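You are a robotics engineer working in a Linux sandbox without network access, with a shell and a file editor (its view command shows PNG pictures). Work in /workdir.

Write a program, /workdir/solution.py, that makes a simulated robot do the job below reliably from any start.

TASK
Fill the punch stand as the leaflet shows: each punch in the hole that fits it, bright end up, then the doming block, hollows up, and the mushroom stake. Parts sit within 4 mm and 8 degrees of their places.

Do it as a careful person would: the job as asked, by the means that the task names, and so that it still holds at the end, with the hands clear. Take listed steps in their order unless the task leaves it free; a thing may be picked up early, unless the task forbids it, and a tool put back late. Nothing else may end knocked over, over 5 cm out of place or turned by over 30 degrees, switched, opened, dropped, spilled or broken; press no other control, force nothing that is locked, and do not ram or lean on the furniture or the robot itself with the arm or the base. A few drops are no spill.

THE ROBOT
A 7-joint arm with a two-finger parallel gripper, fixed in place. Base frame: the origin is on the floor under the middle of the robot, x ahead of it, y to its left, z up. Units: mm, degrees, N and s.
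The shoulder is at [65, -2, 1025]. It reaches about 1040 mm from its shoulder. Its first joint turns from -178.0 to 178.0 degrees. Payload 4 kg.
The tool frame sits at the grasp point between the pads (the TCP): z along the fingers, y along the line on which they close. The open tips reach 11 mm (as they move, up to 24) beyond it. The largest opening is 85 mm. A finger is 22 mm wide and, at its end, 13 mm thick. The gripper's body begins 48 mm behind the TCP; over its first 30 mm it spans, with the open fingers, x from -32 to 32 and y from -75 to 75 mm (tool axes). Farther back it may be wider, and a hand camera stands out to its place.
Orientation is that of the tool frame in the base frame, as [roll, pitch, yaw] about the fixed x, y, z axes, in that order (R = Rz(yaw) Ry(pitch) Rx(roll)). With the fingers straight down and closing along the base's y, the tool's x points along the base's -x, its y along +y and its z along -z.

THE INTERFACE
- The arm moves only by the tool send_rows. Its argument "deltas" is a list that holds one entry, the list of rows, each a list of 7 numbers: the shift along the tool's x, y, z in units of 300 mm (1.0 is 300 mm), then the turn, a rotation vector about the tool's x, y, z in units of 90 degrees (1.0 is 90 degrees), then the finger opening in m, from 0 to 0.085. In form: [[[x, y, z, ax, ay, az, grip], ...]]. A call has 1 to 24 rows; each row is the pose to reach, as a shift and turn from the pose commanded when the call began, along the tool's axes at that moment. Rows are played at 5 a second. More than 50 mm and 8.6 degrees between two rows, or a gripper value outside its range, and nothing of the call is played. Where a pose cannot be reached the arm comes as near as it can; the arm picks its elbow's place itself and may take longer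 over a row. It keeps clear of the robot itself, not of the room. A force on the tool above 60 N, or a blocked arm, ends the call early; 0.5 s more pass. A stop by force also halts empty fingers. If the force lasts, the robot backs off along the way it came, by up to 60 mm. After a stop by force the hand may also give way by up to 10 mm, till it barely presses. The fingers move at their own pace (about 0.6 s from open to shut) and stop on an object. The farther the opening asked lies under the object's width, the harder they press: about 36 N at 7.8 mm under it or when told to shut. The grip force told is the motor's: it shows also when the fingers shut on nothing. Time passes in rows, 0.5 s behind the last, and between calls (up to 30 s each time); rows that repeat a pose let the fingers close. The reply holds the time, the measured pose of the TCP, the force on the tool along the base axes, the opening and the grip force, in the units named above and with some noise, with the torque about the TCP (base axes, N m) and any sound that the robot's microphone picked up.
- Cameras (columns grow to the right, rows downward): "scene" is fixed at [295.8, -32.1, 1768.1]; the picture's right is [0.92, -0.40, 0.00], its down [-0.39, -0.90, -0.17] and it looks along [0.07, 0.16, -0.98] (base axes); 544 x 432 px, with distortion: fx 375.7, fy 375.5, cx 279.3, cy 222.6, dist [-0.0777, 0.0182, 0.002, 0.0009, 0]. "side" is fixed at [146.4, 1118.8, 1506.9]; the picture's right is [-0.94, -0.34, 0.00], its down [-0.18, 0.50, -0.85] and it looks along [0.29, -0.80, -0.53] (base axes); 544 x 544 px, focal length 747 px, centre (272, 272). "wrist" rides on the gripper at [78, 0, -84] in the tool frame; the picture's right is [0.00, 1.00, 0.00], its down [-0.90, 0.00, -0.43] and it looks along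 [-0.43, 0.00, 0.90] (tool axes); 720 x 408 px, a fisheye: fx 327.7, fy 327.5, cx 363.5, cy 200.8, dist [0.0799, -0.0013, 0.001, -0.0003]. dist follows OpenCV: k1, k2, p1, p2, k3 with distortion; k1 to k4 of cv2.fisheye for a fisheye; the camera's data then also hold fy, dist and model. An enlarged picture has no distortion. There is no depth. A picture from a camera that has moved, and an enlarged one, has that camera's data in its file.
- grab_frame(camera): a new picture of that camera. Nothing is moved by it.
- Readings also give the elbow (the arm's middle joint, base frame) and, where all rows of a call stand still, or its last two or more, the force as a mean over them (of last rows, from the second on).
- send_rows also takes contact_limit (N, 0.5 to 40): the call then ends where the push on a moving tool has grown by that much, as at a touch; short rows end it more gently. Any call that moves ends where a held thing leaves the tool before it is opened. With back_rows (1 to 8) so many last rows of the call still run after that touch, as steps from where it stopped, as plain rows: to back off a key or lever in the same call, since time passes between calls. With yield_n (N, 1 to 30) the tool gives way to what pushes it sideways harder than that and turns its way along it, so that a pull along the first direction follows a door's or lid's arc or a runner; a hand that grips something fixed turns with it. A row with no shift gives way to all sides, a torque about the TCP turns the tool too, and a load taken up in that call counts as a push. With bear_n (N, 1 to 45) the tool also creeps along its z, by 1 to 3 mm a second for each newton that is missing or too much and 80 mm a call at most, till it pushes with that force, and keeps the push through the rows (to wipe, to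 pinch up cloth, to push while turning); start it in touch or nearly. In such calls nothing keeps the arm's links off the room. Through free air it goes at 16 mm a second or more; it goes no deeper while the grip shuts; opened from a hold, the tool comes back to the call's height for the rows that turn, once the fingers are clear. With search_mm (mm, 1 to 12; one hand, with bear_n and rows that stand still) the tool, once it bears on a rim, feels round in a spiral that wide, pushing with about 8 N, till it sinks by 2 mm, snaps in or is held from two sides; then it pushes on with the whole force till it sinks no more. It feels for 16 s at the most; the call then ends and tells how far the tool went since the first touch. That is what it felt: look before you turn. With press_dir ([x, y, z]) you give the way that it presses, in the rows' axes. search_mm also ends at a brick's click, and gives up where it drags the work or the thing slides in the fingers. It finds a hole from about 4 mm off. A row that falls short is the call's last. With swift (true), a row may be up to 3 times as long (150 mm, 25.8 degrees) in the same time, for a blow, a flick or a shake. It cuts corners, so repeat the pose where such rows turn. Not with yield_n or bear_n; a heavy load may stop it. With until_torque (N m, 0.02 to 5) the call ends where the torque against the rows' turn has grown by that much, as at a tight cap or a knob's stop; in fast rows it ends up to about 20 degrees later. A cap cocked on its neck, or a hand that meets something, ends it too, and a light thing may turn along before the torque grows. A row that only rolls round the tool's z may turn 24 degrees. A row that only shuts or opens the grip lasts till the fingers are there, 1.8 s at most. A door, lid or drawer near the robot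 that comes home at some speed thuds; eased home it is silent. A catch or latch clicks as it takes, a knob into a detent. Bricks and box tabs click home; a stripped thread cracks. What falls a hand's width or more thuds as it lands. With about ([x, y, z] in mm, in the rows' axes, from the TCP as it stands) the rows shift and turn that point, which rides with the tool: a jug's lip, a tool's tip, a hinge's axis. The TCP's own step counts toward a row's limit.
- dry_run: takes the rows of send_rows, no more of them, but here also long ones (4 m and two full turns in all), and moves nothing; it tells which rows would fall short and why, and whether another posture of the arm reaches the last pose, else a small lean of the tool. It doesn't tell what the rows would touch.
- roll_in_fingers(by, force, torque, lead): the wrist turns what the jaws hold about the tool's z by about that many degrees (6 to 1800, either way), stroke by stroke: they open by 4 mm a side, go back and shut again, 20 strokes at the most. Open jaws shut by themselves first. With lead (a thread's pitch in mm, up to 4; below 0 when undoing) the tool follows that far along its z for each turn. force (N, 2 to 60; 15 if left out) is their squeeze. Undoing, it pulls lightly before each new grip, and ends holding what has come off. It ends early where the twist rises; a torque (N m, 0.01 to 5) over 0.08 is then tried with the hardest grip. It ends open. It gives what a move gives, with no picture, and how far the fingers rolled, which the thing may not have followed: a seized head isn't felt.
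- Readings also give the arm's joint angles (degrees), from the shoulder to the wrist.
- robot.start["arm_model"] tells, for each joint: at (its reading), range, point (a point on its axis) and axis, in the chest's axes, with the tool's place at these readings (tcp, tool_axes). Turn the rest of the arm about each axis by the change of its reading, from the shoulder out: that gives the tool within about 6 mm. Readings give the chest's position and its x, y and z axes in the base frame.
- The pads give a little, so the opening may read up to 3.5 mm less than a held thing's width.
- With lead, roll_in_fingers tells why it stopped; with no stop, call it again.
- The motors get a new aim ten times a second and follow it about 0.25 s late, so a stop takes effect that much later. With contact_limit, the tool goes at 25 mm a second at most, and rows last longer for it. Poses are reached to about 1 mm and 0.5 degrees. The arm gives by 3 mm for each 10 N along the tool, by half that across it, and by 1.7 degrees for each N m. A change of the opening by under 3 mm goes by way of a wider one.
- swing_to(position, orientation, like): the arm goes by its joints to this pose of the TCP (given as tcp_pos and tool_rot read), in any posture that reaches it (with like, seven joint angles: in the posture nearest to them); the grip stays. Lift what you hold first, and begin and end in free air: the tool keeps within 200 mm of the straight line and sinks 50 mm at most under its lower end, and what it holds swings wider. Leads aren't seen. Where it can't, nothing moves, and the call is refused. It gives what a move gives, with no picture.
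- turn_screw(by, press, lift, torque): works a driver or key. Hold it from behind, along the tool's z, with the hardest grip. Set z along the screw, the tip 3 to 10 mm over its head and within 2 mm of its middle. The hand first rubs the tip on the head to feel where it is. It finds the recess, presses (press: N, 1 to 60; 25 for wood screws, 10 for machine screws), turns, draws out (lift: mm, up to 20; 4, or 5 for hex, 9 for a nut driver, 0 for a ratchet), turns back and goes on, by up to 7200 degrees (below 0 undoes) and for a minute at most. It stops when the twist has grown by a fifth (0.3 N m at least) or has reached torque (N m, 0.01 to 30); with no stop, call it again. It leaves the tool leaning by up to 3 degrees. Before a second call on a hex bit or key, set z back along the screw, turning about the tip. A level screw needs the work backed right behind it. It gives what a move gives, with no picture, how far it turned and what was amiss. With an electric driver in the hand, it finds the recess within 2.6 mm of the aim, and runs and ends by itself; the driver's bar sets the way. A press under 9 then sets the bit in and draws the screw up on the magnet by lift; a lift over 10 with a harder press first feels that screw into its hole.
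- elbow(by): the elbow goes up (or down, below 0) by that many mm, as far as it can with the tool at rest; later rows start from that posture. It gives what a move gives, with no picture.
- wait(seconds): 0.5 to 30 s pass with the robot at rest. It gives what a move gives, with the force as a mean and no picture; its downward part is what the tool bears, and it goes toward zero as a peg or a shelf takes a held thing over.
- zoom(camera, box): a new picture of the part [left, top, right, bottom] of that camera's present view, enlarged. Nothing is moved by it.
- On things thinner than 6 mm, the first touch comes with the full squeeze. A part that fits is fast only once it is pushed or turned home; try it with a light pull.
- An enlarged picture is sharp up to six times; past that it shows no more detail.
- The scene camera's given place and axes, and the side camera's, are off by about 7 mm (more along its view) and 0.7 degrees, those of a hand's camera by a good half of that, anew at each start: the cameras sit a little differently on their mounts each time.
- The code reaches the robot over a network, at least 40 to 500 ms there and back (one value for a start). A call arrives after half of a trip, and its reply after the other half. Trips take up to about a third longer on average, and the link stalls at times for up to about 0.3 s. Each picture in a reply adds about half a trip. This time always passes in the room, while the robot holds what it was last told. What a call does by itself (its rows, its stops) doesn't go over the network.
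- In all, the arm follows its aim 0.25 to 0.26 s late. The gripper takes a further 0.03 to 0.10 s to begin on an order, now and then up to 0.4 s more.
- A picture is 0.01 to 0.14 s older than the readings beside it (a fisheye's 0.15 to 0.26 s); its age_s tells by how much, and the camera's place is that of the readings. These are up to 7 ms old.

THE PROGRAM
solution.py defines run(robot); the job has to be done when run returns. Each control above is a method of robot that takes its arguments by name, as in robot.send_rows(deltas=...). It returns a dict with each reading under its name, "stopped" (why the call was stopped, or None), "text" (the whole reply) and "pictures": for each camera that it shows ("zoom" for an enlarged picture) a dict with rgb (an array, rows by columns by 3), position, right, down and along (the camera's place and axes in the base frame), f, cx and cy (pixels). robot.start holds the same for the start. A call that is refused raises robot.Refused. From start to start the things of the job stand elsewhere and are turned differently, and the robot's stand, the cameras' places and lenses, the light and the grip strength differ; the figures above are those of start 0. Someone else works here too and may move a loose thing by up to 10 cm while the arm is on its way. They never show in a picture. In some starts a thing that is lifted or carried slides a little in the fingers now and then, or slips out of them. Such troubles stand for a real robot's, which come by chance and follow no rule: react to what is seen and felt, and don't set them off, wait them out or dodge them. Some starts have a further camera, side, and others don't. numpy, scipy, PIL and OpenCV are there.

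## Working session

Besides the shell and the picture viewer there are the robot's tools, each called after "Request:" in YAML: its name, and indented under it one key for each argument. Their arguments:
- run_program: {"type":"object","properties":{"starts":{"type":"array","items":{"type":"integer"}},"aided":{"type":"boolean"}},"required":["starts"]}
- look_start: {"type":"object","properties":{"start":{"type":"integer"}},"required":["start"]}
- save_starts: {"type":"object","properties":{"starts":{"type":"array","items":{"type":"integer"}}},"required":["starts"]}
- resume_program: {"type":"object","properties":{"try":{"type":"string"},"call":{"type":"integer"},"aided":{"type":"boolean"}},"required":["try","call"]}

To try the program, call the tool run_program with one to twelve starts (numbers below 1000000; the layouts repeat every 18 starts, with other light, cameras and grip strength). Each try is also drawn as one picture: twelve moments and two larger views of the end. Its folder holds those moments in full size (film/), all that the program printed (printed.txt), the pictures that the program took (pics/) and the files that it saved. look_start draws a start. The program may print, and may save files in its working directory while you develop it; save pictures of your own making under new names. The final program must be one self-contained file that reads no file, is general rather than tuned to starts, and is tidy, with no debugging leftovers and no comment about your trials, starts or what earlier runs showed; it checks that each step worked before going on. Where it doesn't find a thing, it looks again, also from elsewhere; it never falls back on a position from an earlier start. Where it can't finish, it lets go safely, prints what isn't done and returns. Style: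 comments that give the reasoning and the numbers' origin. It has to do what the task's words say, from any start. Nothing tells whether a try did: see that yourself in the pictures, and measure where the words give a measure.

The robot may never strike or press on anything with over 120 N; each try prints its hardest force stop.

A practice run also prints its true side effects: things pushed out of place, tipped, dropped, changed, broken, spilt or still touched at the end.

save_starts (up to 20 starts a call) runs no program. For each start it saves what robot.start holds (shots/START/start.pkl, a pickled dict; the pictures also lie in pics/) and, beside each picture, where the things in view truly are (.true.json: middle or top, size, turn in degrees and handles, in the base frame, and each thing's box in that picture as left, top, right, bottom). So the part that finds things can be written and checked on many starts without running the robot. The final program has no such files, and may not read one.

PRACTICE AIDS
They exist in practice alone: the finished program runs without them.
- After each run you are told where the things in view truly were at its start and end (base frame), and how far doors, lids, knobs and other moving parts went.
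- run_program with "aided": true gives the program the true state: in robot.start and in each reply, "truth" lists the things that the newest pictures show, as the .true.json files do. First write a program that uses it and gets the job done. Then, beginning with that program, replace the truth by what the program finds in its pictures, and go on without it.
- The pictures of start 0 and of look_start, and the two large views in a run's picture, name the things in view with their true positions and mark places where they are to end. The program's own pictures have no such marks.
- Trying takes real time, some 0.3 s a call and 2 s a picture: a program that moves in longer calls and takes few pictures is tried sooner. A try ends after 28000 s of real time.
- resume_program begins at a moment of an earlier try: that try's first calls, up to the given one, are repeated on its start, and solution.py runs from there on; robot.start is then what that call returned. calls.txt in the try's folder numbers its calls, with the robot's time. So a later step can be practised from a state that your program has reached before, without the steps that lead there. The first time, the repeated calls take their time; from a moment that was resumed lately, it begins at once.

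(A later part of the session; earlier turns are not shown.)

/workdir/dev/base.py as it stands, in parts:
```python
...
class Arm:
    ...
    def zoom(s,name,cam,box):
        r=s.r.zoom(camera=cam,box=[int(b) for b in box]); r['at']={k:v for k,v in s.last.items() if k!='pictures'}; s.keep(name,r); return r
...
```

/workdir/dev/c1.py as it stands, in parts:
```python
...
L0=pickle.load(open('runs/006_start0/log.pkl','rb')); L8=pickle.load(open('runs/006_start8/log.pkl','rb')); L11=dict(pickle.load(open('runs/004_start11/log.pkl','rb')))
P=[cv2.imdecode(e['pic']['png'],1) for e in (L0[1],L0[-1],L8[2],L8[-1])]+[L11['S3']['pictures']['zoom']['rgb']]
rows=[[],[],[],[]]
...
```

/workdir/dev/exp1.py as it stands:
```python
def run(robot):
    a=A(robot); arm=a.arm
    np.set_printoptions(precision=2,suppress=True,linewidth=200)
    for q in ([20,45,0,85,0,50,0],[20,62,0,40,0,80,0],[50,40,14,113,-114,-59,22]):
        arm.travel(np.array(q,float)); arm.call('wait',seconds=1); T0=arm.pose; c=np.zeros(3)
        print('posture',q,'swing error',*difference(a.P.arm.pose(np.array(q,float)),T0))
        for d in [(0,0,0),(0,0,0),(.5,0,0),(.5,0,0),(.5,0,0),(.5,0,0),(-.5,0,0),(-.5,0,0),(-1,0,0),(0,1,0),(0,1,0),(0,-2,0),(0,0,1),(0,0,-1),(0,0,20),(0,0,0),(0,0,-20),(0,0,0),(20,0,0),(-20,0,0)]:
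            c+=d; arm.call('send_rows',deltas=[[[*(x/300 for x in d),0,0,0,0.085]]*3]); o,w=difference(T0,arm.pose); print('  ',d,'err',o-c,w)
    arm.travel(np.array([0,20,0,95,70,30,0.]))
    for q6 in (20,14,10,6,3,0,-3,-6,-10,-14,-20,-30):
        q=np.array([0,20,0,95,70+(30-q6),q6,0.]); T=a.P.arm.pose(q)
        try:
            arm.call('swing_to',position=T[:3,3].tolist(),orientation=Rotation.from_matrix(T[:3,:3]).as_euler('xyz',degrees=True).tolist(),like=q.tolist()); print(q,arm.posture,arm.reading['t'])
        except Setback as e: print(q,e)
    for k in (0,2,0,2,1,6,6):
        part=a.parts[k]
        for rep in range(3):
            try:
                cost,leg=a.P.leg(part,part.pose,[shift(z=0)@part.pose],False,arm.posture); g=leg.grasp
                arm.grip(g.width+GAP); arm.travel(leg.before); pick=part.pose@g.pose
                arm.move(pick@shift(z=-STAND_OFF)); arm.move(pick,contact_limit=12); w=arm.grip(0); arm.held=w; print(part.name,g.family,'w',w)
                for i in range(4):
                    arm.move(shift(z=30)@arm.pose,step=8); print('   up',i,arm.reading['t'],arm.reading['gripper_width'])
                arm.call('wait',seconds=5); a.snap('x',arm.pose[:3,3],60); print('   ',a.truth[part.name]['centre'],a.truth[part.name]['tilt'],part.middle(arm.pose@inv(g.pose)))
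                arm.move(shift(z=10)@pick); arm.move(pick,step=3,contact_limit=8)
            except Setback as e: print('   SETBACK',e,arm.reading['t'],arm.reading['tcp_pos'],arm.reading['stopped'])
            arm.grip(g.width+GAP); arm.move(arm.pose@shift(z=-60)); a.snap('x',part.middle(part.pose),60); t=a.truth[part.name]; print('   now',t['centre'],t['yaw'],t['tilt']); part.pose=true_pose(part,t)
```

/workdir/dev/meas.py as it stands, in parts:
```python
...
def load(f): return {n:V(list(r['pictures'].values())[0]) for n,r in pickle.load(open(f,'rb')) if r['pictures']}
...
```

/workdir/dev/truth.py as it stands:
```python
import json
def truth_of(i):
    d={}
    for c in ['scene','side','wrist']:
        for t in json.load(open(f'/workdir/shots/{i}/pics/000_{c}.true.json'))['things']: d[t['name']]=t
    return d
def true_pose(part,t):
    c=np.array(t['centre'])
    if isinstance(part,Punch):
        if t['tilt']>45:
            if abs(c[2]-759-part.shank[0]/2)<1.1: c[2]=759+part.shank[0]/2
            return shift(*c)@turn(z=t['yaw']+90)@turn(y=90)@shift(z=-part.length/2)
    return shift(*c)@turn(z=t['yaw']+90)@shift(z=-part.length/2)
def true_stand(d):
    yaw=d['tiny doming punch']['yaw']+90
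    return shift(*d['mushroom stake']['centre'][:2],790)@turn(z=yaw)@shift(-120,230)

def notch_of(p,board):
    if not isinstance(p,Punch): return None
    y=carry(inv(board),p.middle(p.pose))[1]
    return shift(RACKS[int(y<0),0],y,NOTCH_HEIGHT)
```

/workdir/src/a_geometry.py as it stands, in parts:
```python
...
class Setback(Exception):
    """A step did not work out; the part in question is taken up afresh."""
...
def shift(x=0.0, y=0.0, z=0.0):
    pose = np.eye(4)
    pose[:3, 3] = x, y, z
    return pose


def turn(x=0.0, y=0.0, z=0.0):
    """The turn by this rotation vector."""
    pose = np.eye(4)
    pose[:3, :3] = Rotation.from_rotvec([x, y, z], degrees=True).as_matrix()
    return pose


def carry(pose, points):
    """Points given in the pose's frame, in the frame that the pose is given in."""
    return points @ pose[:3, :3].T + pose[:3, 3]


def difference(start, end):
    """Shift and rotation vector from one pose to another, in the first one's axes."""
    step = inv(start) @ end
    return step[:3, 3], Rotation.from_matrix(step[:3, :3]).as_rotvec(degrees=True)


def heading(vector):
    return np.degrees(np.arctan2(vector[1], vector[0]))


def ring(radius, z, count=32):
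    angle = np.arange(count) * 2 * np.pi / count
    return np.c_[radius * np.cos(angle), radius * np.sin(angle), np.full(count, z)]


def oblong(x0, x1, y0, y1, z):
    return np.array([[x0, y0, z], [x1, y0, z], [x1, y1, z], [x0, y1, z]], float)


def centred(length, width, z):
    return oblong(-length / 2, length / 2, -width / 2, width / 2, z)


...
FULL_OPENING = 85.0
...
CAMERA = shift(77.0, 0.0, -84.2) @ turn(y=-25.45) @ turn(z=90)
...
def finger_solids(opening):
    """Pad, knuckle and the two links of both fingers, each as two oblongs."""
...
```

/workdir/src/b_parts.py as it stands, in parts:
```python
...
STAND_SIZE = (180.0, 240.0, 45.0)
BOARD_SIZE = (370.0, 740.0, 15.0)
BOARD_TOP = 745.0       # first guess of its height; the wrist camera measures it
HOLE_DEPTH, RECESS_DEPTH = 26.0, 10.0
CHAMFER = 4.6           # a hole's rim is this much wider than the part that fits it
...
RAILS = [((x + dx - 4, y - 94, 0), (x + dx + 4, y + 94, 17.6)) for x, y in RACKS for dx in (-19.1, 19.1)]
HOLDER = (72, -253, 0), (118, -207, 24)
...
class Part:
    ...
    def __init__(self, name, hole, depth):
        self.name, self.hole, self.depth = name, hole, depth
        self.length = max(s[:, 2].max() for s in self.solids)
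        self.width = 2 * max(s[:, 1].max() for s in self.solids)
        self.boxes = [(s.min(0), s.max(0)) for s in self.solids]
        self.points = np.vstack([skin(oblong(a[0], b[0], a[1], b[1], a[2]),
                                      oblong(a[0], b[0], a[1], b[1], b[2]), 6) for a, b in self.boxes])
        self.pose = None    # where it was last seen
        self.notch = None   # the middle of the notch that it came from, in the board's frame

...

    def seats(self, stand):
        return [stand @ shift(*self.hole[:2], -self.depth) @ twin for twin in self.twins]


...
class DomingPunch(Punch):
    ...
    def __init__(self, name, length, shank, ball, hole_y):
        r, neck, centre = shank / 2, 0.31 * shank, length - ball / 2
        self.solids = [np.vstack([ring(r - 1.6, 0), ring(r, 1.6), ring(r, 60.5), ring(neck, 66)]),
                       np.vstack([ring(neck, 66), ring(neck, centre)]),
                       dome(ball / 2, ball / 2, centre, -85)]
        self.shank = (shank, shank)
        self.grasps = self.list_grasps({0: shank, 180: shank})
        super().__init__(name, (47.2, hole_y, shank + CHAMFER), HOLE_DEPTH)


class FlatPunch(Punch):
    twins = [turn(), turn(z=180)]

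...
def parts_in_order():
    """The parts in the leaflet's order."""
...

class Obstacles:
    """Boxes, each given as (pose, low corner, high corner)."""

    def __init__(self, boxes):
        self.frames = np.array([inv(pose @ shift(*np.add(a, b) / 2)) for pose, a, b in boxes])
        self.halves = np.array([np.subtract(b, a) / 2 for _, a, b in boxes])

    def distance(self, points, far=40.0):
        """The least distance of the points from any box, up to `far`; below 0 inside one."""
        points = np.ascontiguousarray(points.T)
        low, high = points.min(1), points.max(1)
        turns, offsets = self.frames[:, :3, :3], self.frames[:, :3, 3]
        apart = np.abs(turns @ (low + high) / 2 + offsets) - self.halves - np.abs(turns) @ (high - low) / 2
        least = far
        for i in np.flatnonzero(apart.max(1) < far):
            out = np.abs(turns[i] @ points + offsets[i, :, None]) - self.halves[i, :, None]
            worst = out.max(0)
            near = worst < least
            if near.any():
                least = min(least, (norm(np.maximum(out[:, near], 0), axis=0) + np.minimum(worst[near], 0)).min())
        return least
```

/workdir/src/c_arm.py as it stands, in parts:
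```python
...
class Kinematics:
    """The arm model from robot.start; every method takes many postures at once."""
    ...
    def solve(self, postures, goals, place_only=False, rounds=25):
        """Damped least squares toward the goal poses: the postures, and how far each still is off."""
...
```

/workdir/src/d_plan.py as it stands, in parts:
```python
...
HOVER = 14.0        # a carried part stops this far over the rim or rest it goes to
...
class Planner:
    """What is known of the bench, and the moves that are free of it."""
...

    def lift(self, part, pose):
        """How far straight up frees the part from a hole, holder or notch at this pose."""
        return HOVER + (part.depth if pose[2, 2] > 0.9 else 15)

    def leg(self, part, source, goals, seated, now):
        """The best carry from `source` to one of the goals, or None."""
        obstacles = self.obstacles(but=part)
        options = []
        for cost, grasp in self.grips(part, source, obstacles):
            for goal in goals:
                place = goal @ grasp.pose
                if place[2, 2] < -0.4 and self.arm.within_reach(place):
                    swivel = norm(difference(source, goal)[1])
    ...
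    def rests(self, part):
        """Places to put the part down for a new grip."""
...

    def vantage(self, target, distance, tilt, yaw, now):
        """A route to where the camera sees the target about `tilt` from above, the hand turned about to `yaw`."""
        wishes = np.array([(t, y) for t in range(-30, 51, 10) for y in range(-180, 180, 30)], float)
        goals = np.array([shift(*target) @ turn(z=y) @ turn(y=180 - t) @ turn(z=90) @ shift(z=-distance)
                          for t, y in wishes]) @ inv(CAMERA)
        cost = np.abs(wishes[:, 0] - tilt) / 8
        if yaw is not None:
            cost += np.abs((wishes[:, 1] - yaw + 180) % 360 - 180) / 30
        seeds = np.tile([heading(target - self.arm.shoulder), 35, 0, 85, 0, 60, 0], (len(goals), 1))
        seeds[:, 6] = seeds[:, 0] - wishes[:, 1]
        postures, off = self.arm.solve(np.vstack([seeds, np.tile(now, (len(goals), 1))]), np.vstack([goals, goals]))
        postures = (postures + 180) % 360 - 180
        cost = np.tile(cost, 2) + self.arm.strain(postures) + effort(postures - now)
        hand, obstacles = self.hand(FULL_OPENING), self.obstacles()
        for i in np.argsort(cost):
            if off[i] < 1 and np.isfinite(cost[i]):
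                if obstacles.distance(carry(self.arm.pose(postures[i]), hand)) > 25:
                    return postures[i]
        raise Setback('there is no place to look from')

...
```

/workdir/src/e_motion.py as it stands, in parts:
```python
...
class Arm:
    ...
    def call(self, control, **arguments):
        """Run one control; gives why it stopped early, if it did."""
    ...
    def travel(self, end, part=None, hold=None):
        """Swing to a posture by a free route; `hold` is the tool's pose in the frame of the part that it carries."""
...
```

View /workdir/v/a.png

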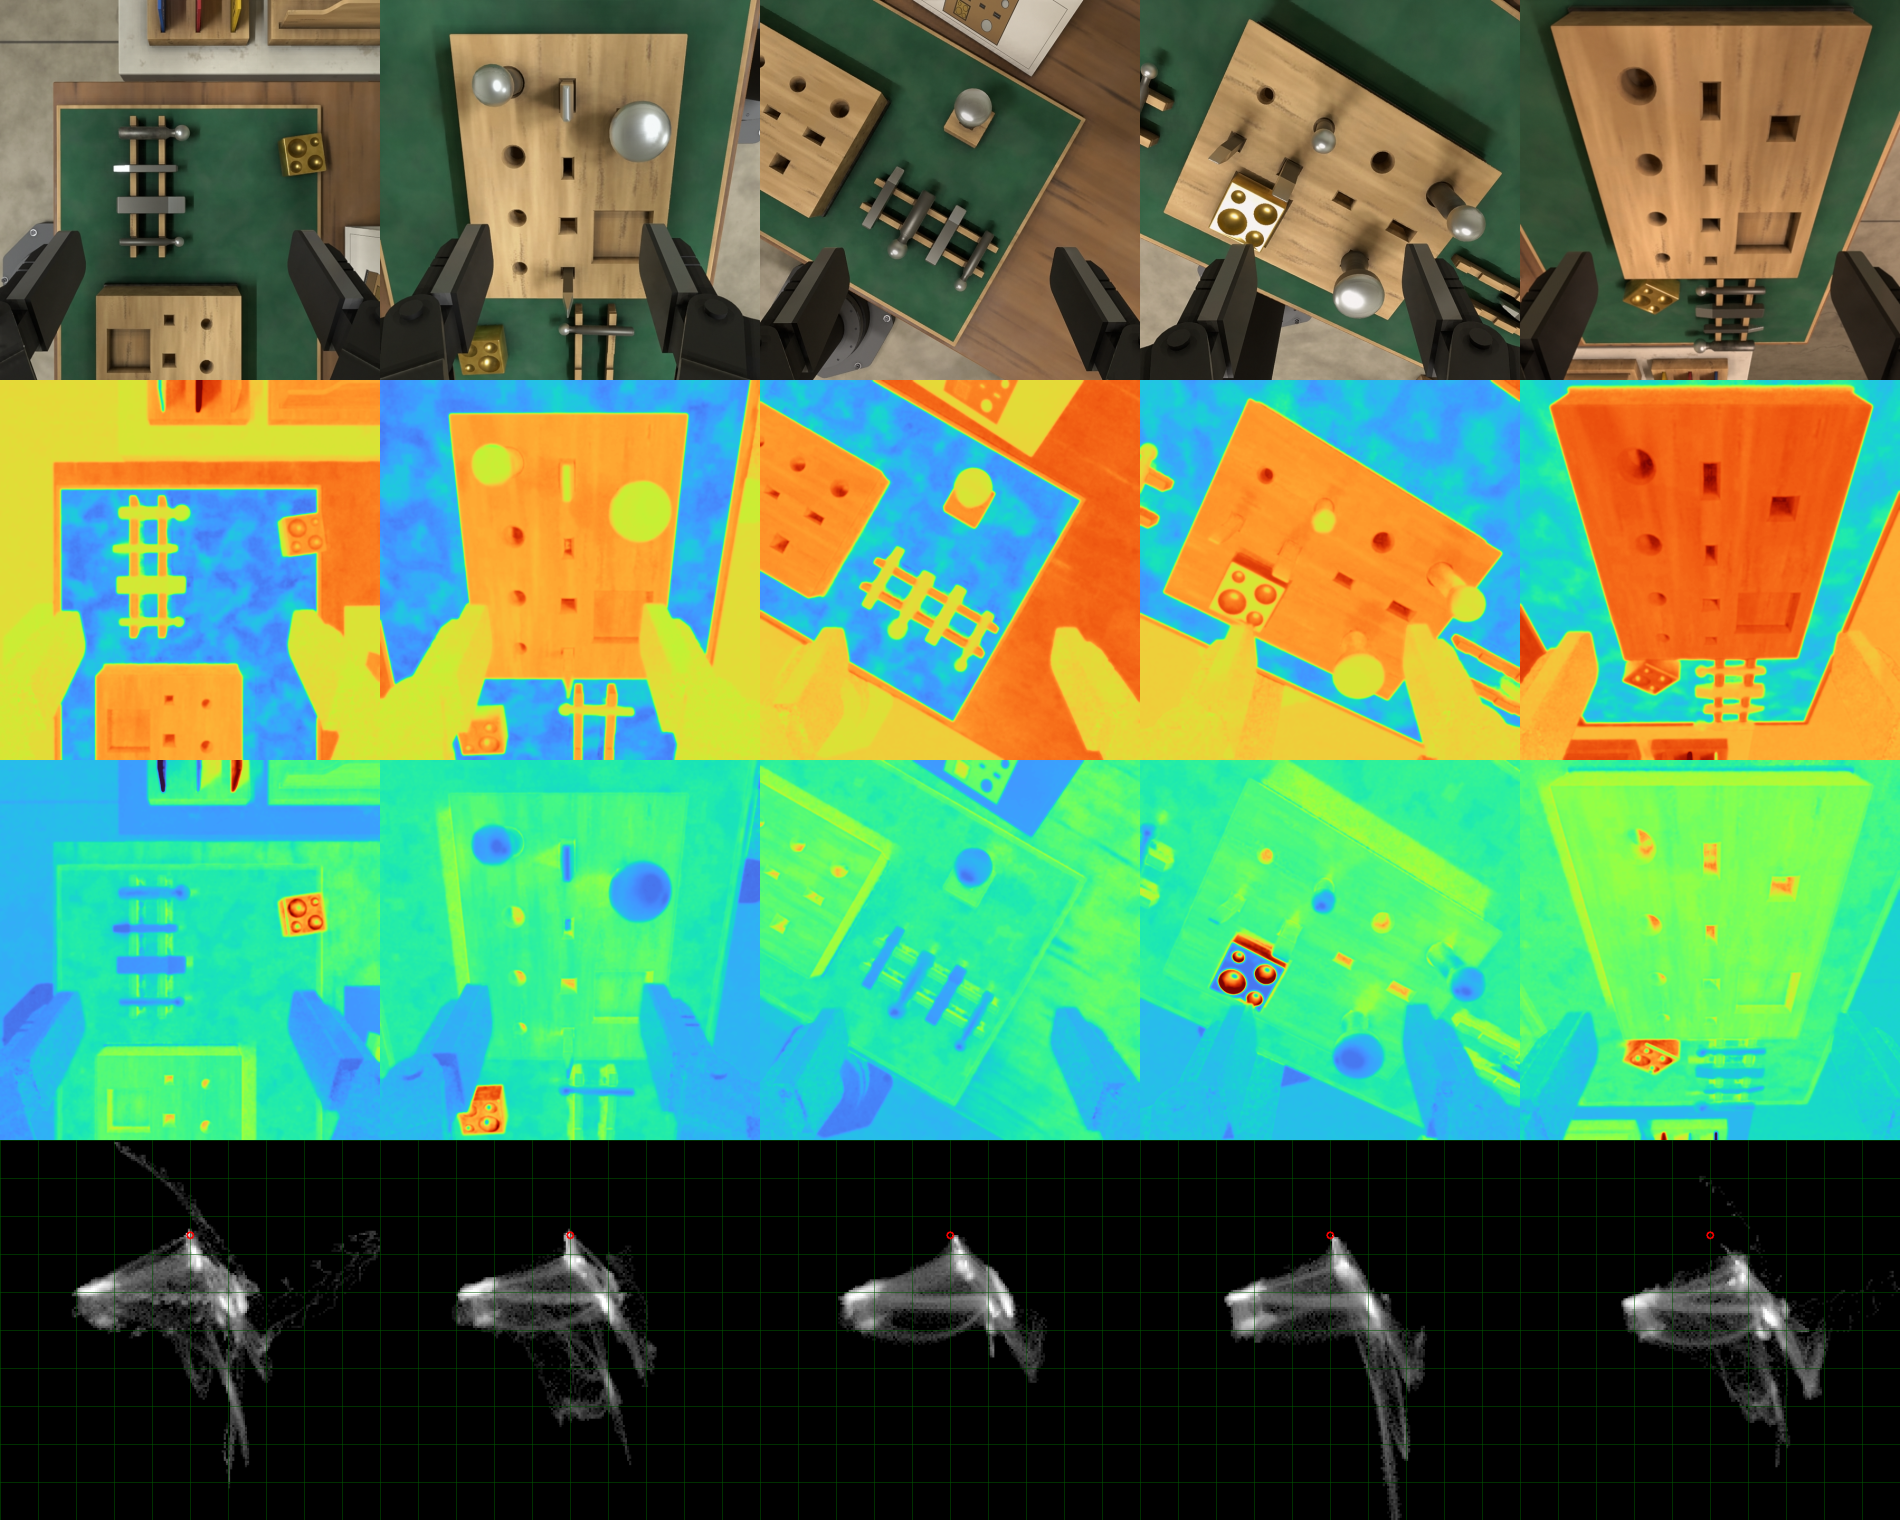

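```bash
cd /workdir; cat > src/f_sight.py <<'E'
# ---------------------------------------------------------------- pictures

# A fitted pose.  `quality` is the mean strength, 0 to 1, of the edges found on the shape's
# lines; `score` adds them up, so that of two shapes the one that explains more edges wins.
Match = namedtuple('Match', 'score quality pose mount')


class View:
    """An enlarged picture, which has no distortion, and the camera's pose."""

    def __init__(self, picture, mount=np.eye(4)):
        self.told = shift(*picture['position'])
        self.told[:3, :3] = Rotation.from_matrix(np.c_[picture['right'], picture['down'], picture['along']]).as_matrix()
        self.camera = self.told @ mount
        self.focal, self.centre = picture['f'], np.array([picture['cx'], picture['cy']])
        self.image = cv2.GaussianBlur(picture['rgb'].astype(np.float32), (0, 0), 0.8)
        self.visible = np.pad(np.ones(np.subtract(self.image.shape[:2], 8), np.float32), 4)
        # Ratios of colours hardly change between light and shade.
        red, green, blue = cv2.split(np.log(cv2.GaussianBlur(self.image, (0, 0), 1.2) + 8))
        self.redness, self.yellowness = red - green, green - blue

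    def hide(self, solids):
        """Mark what lies behind these convex point sets."""
        for points in solids:
            hull = cv2.convexHull(self.project(points).astype(np.int32))
            cv2.fillConvexPoly(self.visible, hull, 0)
            cv2.polylines(self.visible, [hull], True, 0, 7)

    def project(self, points):
        local = (points - self.camera[:3, 3]) @ self.camera[:3, :3]
        return self.centre + self.focal * local[..., :2] / np.maximum(local[..., 2:], 10)

    def sample(self, image, pixels):
        """The image's values at an array of rows of pixels; 0 outside it."""
        return cv2.remap(image, pixels.astype(np.float32), None, cv2.INTER_LINEAR)

    def sees(self, points):
        return self.sample(self.visible, self.project(points)[None])[0] > 0.5

    def contour(self, shape, pose, spacing=1.5):
        """Points of the shape's outline and marks that show here, and their normals in the picture."""
        hulls, points, normals = [], [], []
        for solid in shape.solids:
            pixels = self.project(carry(pose, solid))
            order = cv2.convexHull(pixels.astype(np.float32), returnPoints=False)[:, 0]
            sides = np.roll(pixels[order], -1, 0) - pixels[order]
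            lengths = np.maximum(norm(sides, axis=1), 1e-6)
            hulls.append((solid[order], pixels[order], lengths, sides[:, ::-1] * [1, -1] / lengths[:, None]))
        step = spacing * self.focal / norm(pose[:3, 3] - self.camera[:3, 3])
        for hull in hulls:
            corners, _, lengths, outward = hull
            ends = np.cumsum(lengths)
            places = np.arange(step / 2, min(ends[-1], 500 * step), step)
            i = np.searchsorted(ends, places)
            back = ((ends[i] - places) / lengths[i])[:, None]
            along = back * corners[i] + (1 - back) * np.roll(corners, -1, 0)[i]
            beyond = self.project(carry(pose, along)) + 1.5 * outward[i]
            free = np.ones(len(i), bool)
            for other in hulls:
                if other is not hull:
                    free &= (beyond @ other[3].T - (other[1] * other[3]).sum(1)).max(1) > 0
            points.append(along[free])
            normals.append(outward[i][free])
        for line, facing in shape.marks:
            ray = self.camera[:3, 3] - carry(pose, line[0])
            if ray @ pose[:3, :3] @ facing > 0.2 * norm(ray):
                tangents = np.gradient(self.project(carry(pose, line)), axis=0)
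                points.append(line)
                normals.append(tangents[:, ::-1] * [1, -1] / np.maximum(norm(tangents, axis=1), 1e-6)[:, None])
        return np.vstack(points), np.vstack(normals)

    def edges(self, pixels, normals, reach):
        """How many pixels along each normal the best edge within `reach` lies, and its strength."""
        steps = np.arange(-np.ceil(reach) - 2, np.ceil(reach) + 2.1, 0.5)
        across = pixels[:, None] + steps[:, None] * normals[:, None]
        tangents = normals[:, None, ::-1] * [1, -1]
        profiles = sum(self.sample(self.image, across + k * tangents) for k in (-2, 0, 2)) / 3
        slope = 2 * norm(gaussian_filter1d(profiles, 1.6, axis=1, order=1), axis=2)
        # A step counts against the brightness around it; grain and wood figure stay near 0.02.
        contrast = slope / (profiles.mean(2) + 50)
        peaks = (slope >= np.roll(slope, 1, 1)) & (slope > np.roll(slope, -1, 1)) & (np.abs(steps) <= reach)
        strength = peaks * contrast ** 2 / (contrast ** 2 + 0.035 ** 2)
        best = np.clip((strength * contrast ** 0.25 * np.exp(-(steps / reach) ** 2 / 2)).argmax(1), 1, len(steps) - 2)
        rows = np.arange(len(best))
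        left, middle, right = (slope[rows, best + k] for k in (-1, 0, 1))
        finer = 0.25 * (left - right) / np.minimum(left - 2 * middle + right, -1e-6)
        return steps[best] + np.clip(finer, -0.5, 0.5), strength[rows, best]

    def measure(self, shape, pose, reach, buried):
        """For each visible point of the contour: the point, the direction in which it would have to move,
        both in the camera's frame, how many mm its edge lies that way, and the edge's strength."""
        points, normals = self.contour(shape, pose)
        keep = self.sees(carry(pose, points)) & (points[:, 2] >= buried)
        if not keep.any():
            return np.empty((0, 3)), np.empty((0, 3)), np.empty(0), np.empty(0)
        points, normals = carry(pose, points[keep]), normals[keep]
        local = carry(inv(self.camera), points)
        scale = np.maximum(local[:, 2], 10) / self.focal
        offset, strength = self.edges(self.project(points), normals, np.clip(reach / np.median(scale), 1.5, 60))
        return local, np.c_[normals, -(normals * local[:, :2]).sum(1) / local[:, 2]], offset * scale, strength

    def from_above(self, image, middle, extent, cell):
        """The image as a map of the level plane through `middle`; x grows with the column, y with the row."""
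        ticks = np.arange(-extent, extent, cell)
        places = middle + np.stack([*np.meshgrid(ticks, ticks), np.zeros((len(ticks), len(ticks)))], 2)
        return self.sample(image * self.visible, self.project(places)), places


def fit(shape, pose, views, reach, leeway, frame=None, buried=-np.inf, calibrate=False):
    """Move the shape onto the edges in the views, which are sought ever nearer, from `reach` mm down.

    `leeway` is how far it is likely to be off, along and about the axes of `frame`.  What lies
    below z = `buried` on the shape is hidden.  With `calibrate`, the camera's mount is fitted too.
    """
    frame = pose @ shift(z=shape.length / 2) if frame is None else frame
    start, change, mount = inv(frame) @ pose, np.zeros(12), np.eye(4)
    prior = 1 / np.square([*leeway, *np.array([5, 5, 5, 0.7, 0.7, 0.7]) * (1 if calibrate else 1e-5)])
    for radius in np.geomspace(reach, 0.7, int(np.log(reach) * 2) + 4):
        rows, offsets, strengths = [], [], []
        for view in views:
            local, push, offset, strength = view.measure(shape, pose, radius, buried)
            to_frame = inv(frame) @ view.camera
            way = push @ to_frame[:3, :3].T
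            rows.append(np.c_[way, np.radians(np.cross(carry(to_frame, local) - change[:3], way)),
                              -push, -np.radians(np.cross(local, push))])
            offsets.append(offset)
            strengths.append(strength)
        rows, offsets, strengths = (np.concatenate(v) for v in (rows, offsets, strengths))
        step = np.zeros(12)
        for scale in radius * np.array([1, 0.5, 0.3, 0.3]):
            # Neighbouring points share their errors, so each counts as good to 0.7 mm only.
            weights = strengths / (1 + ((offsets - rows @ step) / scale) ** 2) / 0.7 ** 2
            step = np.linalg.solve(rows.T * weights @ rows + np.diag(prior), rows.T * weights @ offsets - prior * change)
        change += step
        pose = frame @ shift(*change[:3]) @ turn(*change[3:6]) @ start
        if calibrate:
            mount = shift(*change[6:9]) @ turn(*change[9:])
            for view in views:
                view.camera = view.told @ mount
    strengths = np.concatenate([view.measure(shape, pose, 0.55, buried)[3] for view in views])
    return Match((strengths - 0.4).sum(), strengths.sum() / max(len(strengths), 25), pose, mount)


def matches(chart, places, outlines, border, count, spread=6):
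    """Where, and how turned, convex outlines best cover high values of the chart, with low ones on a border round them.

    Gives up to `count` of (contrast, place, turns); the turns are those that fit about equally well.
    """
    cell = places[0, 1, 0] - places[0, 0, 0]
    half = int((max(norm(o[:, :2], axis=1).max() for o in outlines) + border) / cell) + 2
    angles, scores = np.arange(0, 360, spread), []
    for angle in angles:
        inside = np.zeros((2 * half + 1, 2 * half + 1), np.uint8)
        for outline in outlines:
            corners = (carry(turn(z=angle), outline)[:, :2] / cell + half) * 16
            cv2.fillConvexPoly(inside, cv2.convexHull(corners.astype(np.int32)), 1, shift=4)
        around = (cv2.distanceTransform(1 - inside, cv2.DIST_L2, 3) < border / cell) & (inside == 0)
        kernel = inside / inside.sum() - around / around.sum()
        scores.append(cv2.filter2D(chart, -1, kernel.astype(np.float32), borderType=cv2.BORDER_CONSTANT))
    scores, found = np.array(scores), []
    best = scores.max(0)
    for _ in range(count):
        at = np.unravel_index(best.argmax(), best.shape)
        by_angle = scores[:, at[0], at[1]]
        quarters = (by_angle.argmax() + np.arange(4) * len(angles) // 4) % len(angles)
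        found.append((best[at], places[at], angles[quarters[by_angle[quarters] >= min(best[at] * 0.7, best[at])]]))
        best[norm(places - places[at], axis=2) < 4 * border] = -1
    return found


E
python3 - <<'E'
b=open('/workdir/src/b_parts.py').read()
b=b.replace('''class Obstacles:''','''class Fixture:
    """The stand or the board as the camera sees it: level lines."""
    solids, length = (), 0

    def __init__(self, oblongs, circles=()):
        lines = [np.linspace(a, b, int(np.clip(norm(b - a) / 3, 4, 40)) + 2)[1:-1]
                 for corners in oblongs for a, b in zip(corners, np.roll(corners, 1, 0))]
        self.marks = [(line, np.array([0, 0, 1])) for line in lines + list(circles)]


class Obstacles:''')
open('/workdir/src/b_parts.py','w').write(b)
E
cat > src/g_eyes.py <<'E'
# ---------------------------------------------------------------- finding things

GOOD_FIT = 0.55     # quality; the true shape gets 0.65 to 0.9, a wrong place under 0.45


class Eyes:
    """Takes the pictures, and keeps the planner's places of things up to date."""

    def __init__(self, arm, planner):
        self.arm, self.planner = arm, planner
        self.mount = np.eye(4)      # the wrist camera's true pose in the frame that it is said to have
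        self.plain = 0.0            # yellowness of mat and wood; steel has 0.2 less, brass 0.5 more
        holes = [part.hole for part in planner.parts]
        self.stand = Fixture([centred(*STAND_SIZE[:2], 0)] + [centred(*h[2:], 0) + [*h[:2], 0] for h in holes if len(h) == 4],
                             [ring(h[2] / 2, 0, 20) + [*h[:2], 0] for h in holes if len(h) == 3])
        self.board = Fixture([centred(*MAT_SIZE, 0)] + [oblong(a[0], b[0], a[1], b[1], b[2]) for a, b in RAILS])

    def picture(self, camera, box):
        return self.arm.robot.zoom(camera=camera, box=[int(edge) for edge in box])['pictures']['zoom']

    def snap(self, target, radius):
        """A wrist picture of what lies within `radius` of the target, from where the arm rests."""
        lens, tool = self.arm.robot.start['pictures']['wrist'], self.arm.pose
        ray = carry(inv(tool @ CAMERA), target)
        # In a fisheye picture, distances from the centre go with the angle from its axis.
        middle = [lens['cx'], lens['cy']] + lens['f'] * ray[:2] / norm(ray) / np.sinc(np.arccos(ray[2] / norm(ray)) / np.pi)
        half, size = lens['f'] * np.arctan(radius / norm(ray)), lens['rgb'].shape[1::-1]
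        middle = np.clip(middle, 20, np.subtract(size, 20))
        view = View(self.picture('wrist', np.clip([*middle - half, *middle + half], 0, size * 2)), self.mount)
        view.hide(carry(tool, np.vstack(solid)) for solid in finger_solids(self.arm.reading['gripper_width']))
        view.target, view.radius = target, radius
        return view

    def look(self, target, radius, tilt=0, yaws=None):
        self.arm.travel(self.planner.vantage(target, 200 + 0.75 * radius, tilt, yaws, self.arm.posture))
        self.arm.call('wait', seconds=0.5)      # the picture is up to 0.26 s old
        return self.snap(target, radius)

    # ---- the board and the stand

    def glimpse_board(self):
        """The board's rough pose from the scene camera: a green oblong, its x away from the robot."""
        height, width = self.arm.robot.start['pictures']['scene']['rgb'].shape[:2]
        view = View(self.picture('scene', (0, 0, width, height)))
        chart, places = view.from_above(np.clip(-view.redness / 0.35 - 0.3, 0, 1), np.array([200, 0, BOARD_TOP]), 1100, 8)
        # The template is the mat without the stand's footprint.
        mat = [oblong(-179, 179, 120, 364, 0), oblong(-179, 179, -364, -120, 0),
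               oblong(-179, -115, -120, 120, 0), oblong(65, 179, -120, 120, 0)]
        _, place, angles = matches(chart, places, mat, 30, 1, 3)[0]
        board = shift(*place) @ turn(z=angles[0])
        return board if board[:3, 0] @ (place - self.planner.arm.shoulder) > 0 else board @ turn(z=180)

    def find_stand(self, view):
        """The stand's pose in a wide view, or None: an oblong of wood on the green, with its holes."""
        middle = np.array([*view.target[:2], self.planner.board[2, 3] + STAND_SIZE[2]])
        chart, places = view.from_above(np.clip(view.redness / 0.4 + 0.5, 0, 1) - 0.5, middle, 320, 4)
        fits = [fit(self.stand, shift(*place) @ turn(z=angle), [view], 12, (20, 20, 10, 0.3, 0.3, 5))
                for _, place, angles in matches(chart, places, [centred(*STAND_SIZE[:2], 0)], 20, 2, 3) for angle in angles]
        best = max(fits, key=lambda match: match.score)
        return best.pose if best.quality > GOOD_FIT else None

    def calibrate(self, views):
        """Fit the camera's mount together with the stand, which is level, in views from several sides."""
        match = fit(self.stand, self.planner.stand, views, 10, (10, 10, 10, 0.05, 0.05, 3), calibrate=True)
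        if min(fit(self.stand, match.pose, [view], 1, [0.01] * 6).quality for view in views) < GOOD_FIT:
            raise Setback('the views of the stand do not agree')
        self.mount, self.planner.stand = match.mount, match.pose
        self.plain = np.median(views[0].from_above(views[0].yellowness, match.pose[:3, 3], 90, 2)[0])

    def fit_board(self, views):
        """The stand mostly sits 25 before the board's middle; else the scene camera's guess is the nearer."""
        under = self.planner.stand @ shift(25, 0, -STAND_SIZE[2])
        glimpsed = shift(*self.planner.board[:2, 3], under[2, 3]) @ turn(z=heading(self.planner.board[:3, 0]))
        fits = [fit(self.board, guess, views, reach, (reach, reach, 0.01, 0.01, 0.01, 2))
                for guess, reach in ((under, 2.5), (glimpsed, 20))]
        self.planner.board = max(fits, key=lambda match: match.score).pose

    # ---- the parts

    def metal(self, part, view):
        """How much each pixel looks like the part; brass may also glare as white as steel."""
        steel = np.clip((self.plain - view.yellowness) / 0.15 - 0.3, 0, 1)
        brass = np.clip((view.yellowness - self.plain) / 0.25 - 0.5, 0, 1)
        return (steel if part.colour == 'steel' else np.maximum(brass, 0.7 * steel)).astype(np.float32)

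    def candidates(self, part, view, count):
        """(contrast, pose) for what looks like the part from above; its height is left open."""
        found = []
        for lying in part.lying:
            lying = lying @ shift(z=-part.length / 2)
            outlines = [carry(lying, solid) for solid in part.solids]
            top, bottom = (extreme(np.vstack(outlines)[:, 2]) for extreme in (max, min))
            middle = np.array([*view.target[:2], self.planner.board[2, 3] + top - bottom])
            chart, places = view.from_above(self.metal(part, view), middle, 1.4 * view.radius, view.radius / 90)
            found += [(contrast, shift(*place) @ shift(z=8 - top) @ turn(z=angle) @ lying)
                      for contrast, place, angles in matches(chart, places, outlines, 6, count)
                      for angle in angles if contrast > 0.25]
        return found

    def triangulate(self, part, pose, views):
        """Slide a candidate along the first view's ray, and tip it, until it covers metal in all views."""
        middle = part.middle(pose)
        ray = views[0].camera[:3, 3] - middle
        lying = abs(pose[2, 2]) < 0.5 and not isinstance(part, Block)
        poses = np.array([shift(*ray * rise / ray[2]) @ shift(*middle) @ turn(*np.cross(pose[:3, 2], [0, 0, tip]))
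                          @ shift(*-middle) @ pose @ shift(z=along)
                          for tip in ((0, -7, 7, -14, 14, -22, 22, -30, 30, -40, 40) if lying else (0,))
                          for along in ((0, -5, 5) if abs(tip) > 20 else (0,)) for rise in range(-27, 64, 3)])
        scores = 0
        for view in views:
            points, normals = view.contour(part, pose, 3)
            outward = normals @ view.camera[:3, :2].T @ pose[:3, :3]
            metal = self.metal(part, view) * view.visible
            for offset in (-2, 2):
                probes = (points + offset * outward) @ poses[:, :3, :3].transpose(0, 2, 1) + poses[:, None, :3, 3]
                scores = scores - offset * view.sample(metal, view.project(probes)).mean(1)
        return poses[scores.argmax()]

    def refit(self, part, pose, views, reach=4, leeway=(5, 5, 5, 6, 6, 6)):
        buried = self.planner.buried(part, pose)
        return fit(part, pose, views, reach, leeway, buried=buried + 3 if buried else -np.inf)

    def recognise(self, views):
        """Update the places of the loose parts that two views show, and give those parts."""
        fits = []
        for part in self.planner.parts:
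            if part.done or part.pose is not None and not views[0].sees(part.middle(part.pose)[None])[0]:
                continue
            guesses = self.planner.likely_poses(part) if part.pose is None else [part.pose]
            tried = [self.refit(part, guess, views) for guess in guesses if views[0].sees(part.middle(guess)[None])[0]]
            if part.pose is None or tried[0].quality < GOOD_FIT + 0.1:
                tried += [self.refit(part, self.triangulate(part, pose, views), views)
                          for _, pose in self.candidates(part, views[0], 3)]
            fits += [(match, part) for match in tried if match.quality > GOOD_FIT]
        found = []
        for match, part in sorted(fits, key=lambda pair: -pair[0].score):
            if part not in found and all(norm(part.middle(match.pose) - p.middle(p.pose)) > 12 for p in found):
                part.pose = part.upright(match.pose)
                found.append(part)
        return found


E
python3 - <<'E'
b=open('/workdir/src/b_parts.py').read()
b=b.replace("BOARD_TOP = 745.0 ","MAT_SIZE = (358.0, 728.0)\nBOARD_TOP = 745.0 ")
b=b.replace("""        self.notch = None ""","""        self.done = False   # whether it was seen in its place in the stand
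        self.notch = None """)
b=b.replace("""    def seats(self, stand):""",'''    def upright(self, pose):
        """Of the poses that look like this one, the one that is nearest to the first way of lying."""
        return max((pose @ twin for twin in self.twins), key=lambda p: p[2, 1] / 2 - p[2, 0])

    def seats(self, stand):''')
b=b.replace("""        super().__init__(name, (47.2, hole_y, shank + CHAMFER), HOLE_DEPTH)
""","""        super().__init__(name, (47.2, hole_y, shank + CHAMFER), HOLE_DEPTH)

    def upright(self, pose):
        return pose @ turn(z=heading(-pose[2])) if abs(pose[2, 2]) < 0.9 else pose
""")
open('/workdir/src/b_parts.py','w').write(b)
d=open('/workdir/src/d_plan.py').read()
i=d.index("    def lift(self"); j=d.index("    def leg(self")
d=d[:i]+'''    def buried(self, part, pose):
        """How deep the part stands in the stand or the holder at this pose."""
        holder = self.board @ shift(*np.mean(HOLDER, 0)[:2], HOLDER[1][2])
        for top, size in ((self.stand, STAND_SIZE), (holder, np.subtract(*HOLDER[::-1]))):
            butt = carry(inv(top), pose[:3, 3])
            if pose[2, 2] > 0.9 and butt[2] < -1 and (np.abs(butt[:2]) < np.divide(size[:2], 2)).all():
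                return -butt[2]
        return 0

    def lift(self, part, pose):
        """How far straight up frees the part from a hole, holder or notch at this pose."""
        return HOVER + max(self.buried(part, pose), 10)

    def likely_poses(self, part):
        """Where a part that has not been seen may well be: in its place, or the stake in its holder."""
        poses = part.seats(self.stand)[:1]
        return poses + [self.board @ shift(*np.mean(HOLDER, 0)[:2], 4)] if isinstance(part, Stake) else poses

'''+d[j:]
d=d.replace("def vantage(self, target, distance, tilt, yaw, now):","def vantage(self, target, distance, tilt, yaws, now):")
d=d.replace('''A route to where the camera sees the target about `tilt` from above, the hand turned about to `yaw`.''','''A posture in which the camera sees the target about `tilt` from above, heading for one of the `yaws`.''')
d=d.replace("""        if yaw is not None:
            cost += np.abs((wishes[:, 1] - yaw + 180) % 360 - 180) / 30
""","""        if yaws is not None:
            cost += np.abs((wishes[:, 1:] - yaws + 180) % 360 - 180).min(1) / 30
        hand, obstacles = self.hand(FULL_OPENING), self.obstacles()
        cost += [3 * (obstacles.distance(carry(goal @ CAMERA, np.outer(distance - np.arange(35, 120, 6), [0, 0, 1])), 1) < 0)
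                 for goal in goals]
""")
d=d.replace("""        hand, obstacles = self.hand(FULL_OPENING), self.obstacles()
        for i in np.argsort(cost):""","""        for i in np.argsort(cost):""")
open('/workdir/src/d_plan.py','w').write(d)
E
cat > dev/p1.py <<'E'
import pickle,time,sys,json,glob
for f in sorted(glob.glob('src/[a-g]_*.py')): exec(compile(open(f).read(),f,'exec'))
exec(open('dev/truth.py').read())
np.set_printoptions(precision=2,suppress=True,linewidth=170)
class FA: pass
def view_of(e,mount,radius):
    p=dict(e['pic']); p['rgb']=cv2.imdecode(p['png'],1); v=View(p,mount)
    if 'tool' in e: v.hide(carry(e['tool'],np.vstack(s)) for s in finger_solids(e['width']))
    ray=v.camera[:3,:3]@np.r_[(360-v.centre)/v.focal,1]; v.target=v.camera[:3,3]+ray*(765-v.camera[2,3])/ray[2]; v.radius=radius
    return v
def setup(run,i):
    L=pickle.load(open(run+'/log.pkl','rb')); st=pickle.load(open(f'shots/{i}/start.pkl','rb'))
    parts=parts_in_order(); P=Planner(Kinematics(st),parts); arm=FA(); arm.robot=FA(); arm.robot.start=st; E=Eyes(arm,P)
    p=dict(L[0]['pic']); p['rgb']=cv2.imdecode(p['png'],1); E.picture=lambda *a:p
    t=time.time(); P.board=E.glimpse_board(); S=true_stand(truth_of(i)); print('board',*difference(S@shift(25,0,-45),P.board),time.time()-t)
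    wide=[view_of(e,np.eye(4),240) for e in L if e['tag']=='wide']
    t=time.time(); P.stand=E.find_stand(wide[2]); print('stand',*difference(S,P.stand),time.time()-t)
    t=time.time(); E.calibrate([view_of(e,np.eye(4),150) for e in L if e['tag']=='stand']); print('cal',*difference(S,P.stand),'mount',*difference(np.eye(4),E.mount),E.plain,time.time()-t)
    wide=[view_of(e,E.mount,240) for e in L if e['tag']=='wide']
    E.fit_board(wide); print('board',*difference(S@shift(25,0,-45),P.board))
    return L,P,E,wide
if __name__=='__main__':
  for run,i in (('runs/006_start0',0),('runs/006_start8',8)):
    L,P,E,wide=setup(run,i); d=truth_of(i)
    t=time.time(); print([(round(float(c),2),P.parts[8].middle(p).round()) for c,p in sorted([x for v in wide for x in E.candidates(P.parts[8],v,2)],key=lambda x:-x[0])[:40:4]],time.time()-t)
    old=E.refit; log=[]
    def refit(part,*a,**k):
        m=old(part,*a,**k); log.append((part,m)); return m
    E.refit=refit
    for n,e in enumerate(L):
        if e['tag']=='top':
            t=time.time(); log.clear(); found=E.recognise([view_of(x,E.mount,120) for x in L[n:n+2]]); print('fits',len(log),round(time.time()-t,1))
            for p in found:
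                T=true_pose(p,d[p.name]); near=sorted([(round(m.score),round(float(m.quality),2),q.name[:6],int(np.sign(m.pose[:3,2]@T[:3,2]))) for q,m in log if norm(q.middle(m.pose)-p.middle(p.pose))<15],reverse=True)
                print('  ',p.name,p.middle(p.pose)-d[p.name]['centre'],difference(T,p.pose)[1].round(1),near[:5])
            print('   elsewhere',sorted([round(float(m.quality),2) for q,m in log if all(norm(q.middle(m.pose)-p.middle(p.pose))>15 for p in found)])[-4:])
E
export OMP_NUM_THREADS=1 OPENBLAS_NUM_THREADS=1; python3 dev/p1.py
```

```text
board [-2. -2.  0.] [0. 0. 0.] 2.307065725326538
stand [4.27 4.19 2.21] [-0.11 -0.04  0.09] 1.4627599716186523Traceback (most recent call last):
  File "/workdir/dev/p1.py", line 24, in <module>
    L,P,E,wide=setup(run,i); d=truth_of(i)
               ~~~~~^^^^^^^
  File "/workdir/dev/p1.py", line 18, in setup
    t=time.time(); E.calibrate([view_of(e,np.eye(4),150) for e in L if e['tag']=='stand']); print('cal',*difference(S,P.stand),'mount',*difference(np.eye(4),E.mount),E.plain,time.time()-t)
                   ~~~~~~~~~~~^^^^^^^^^^^^^^^^^^^^^^^^^^^^^^^^^^^^^^^^^^^^^^^^^^^^^^^^^^^^
  File "src/g_eyes.py", line 66, in calibrate
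    raise Setback('the views of the stand do not agree')
Setback: the views of the stand do not agree
```

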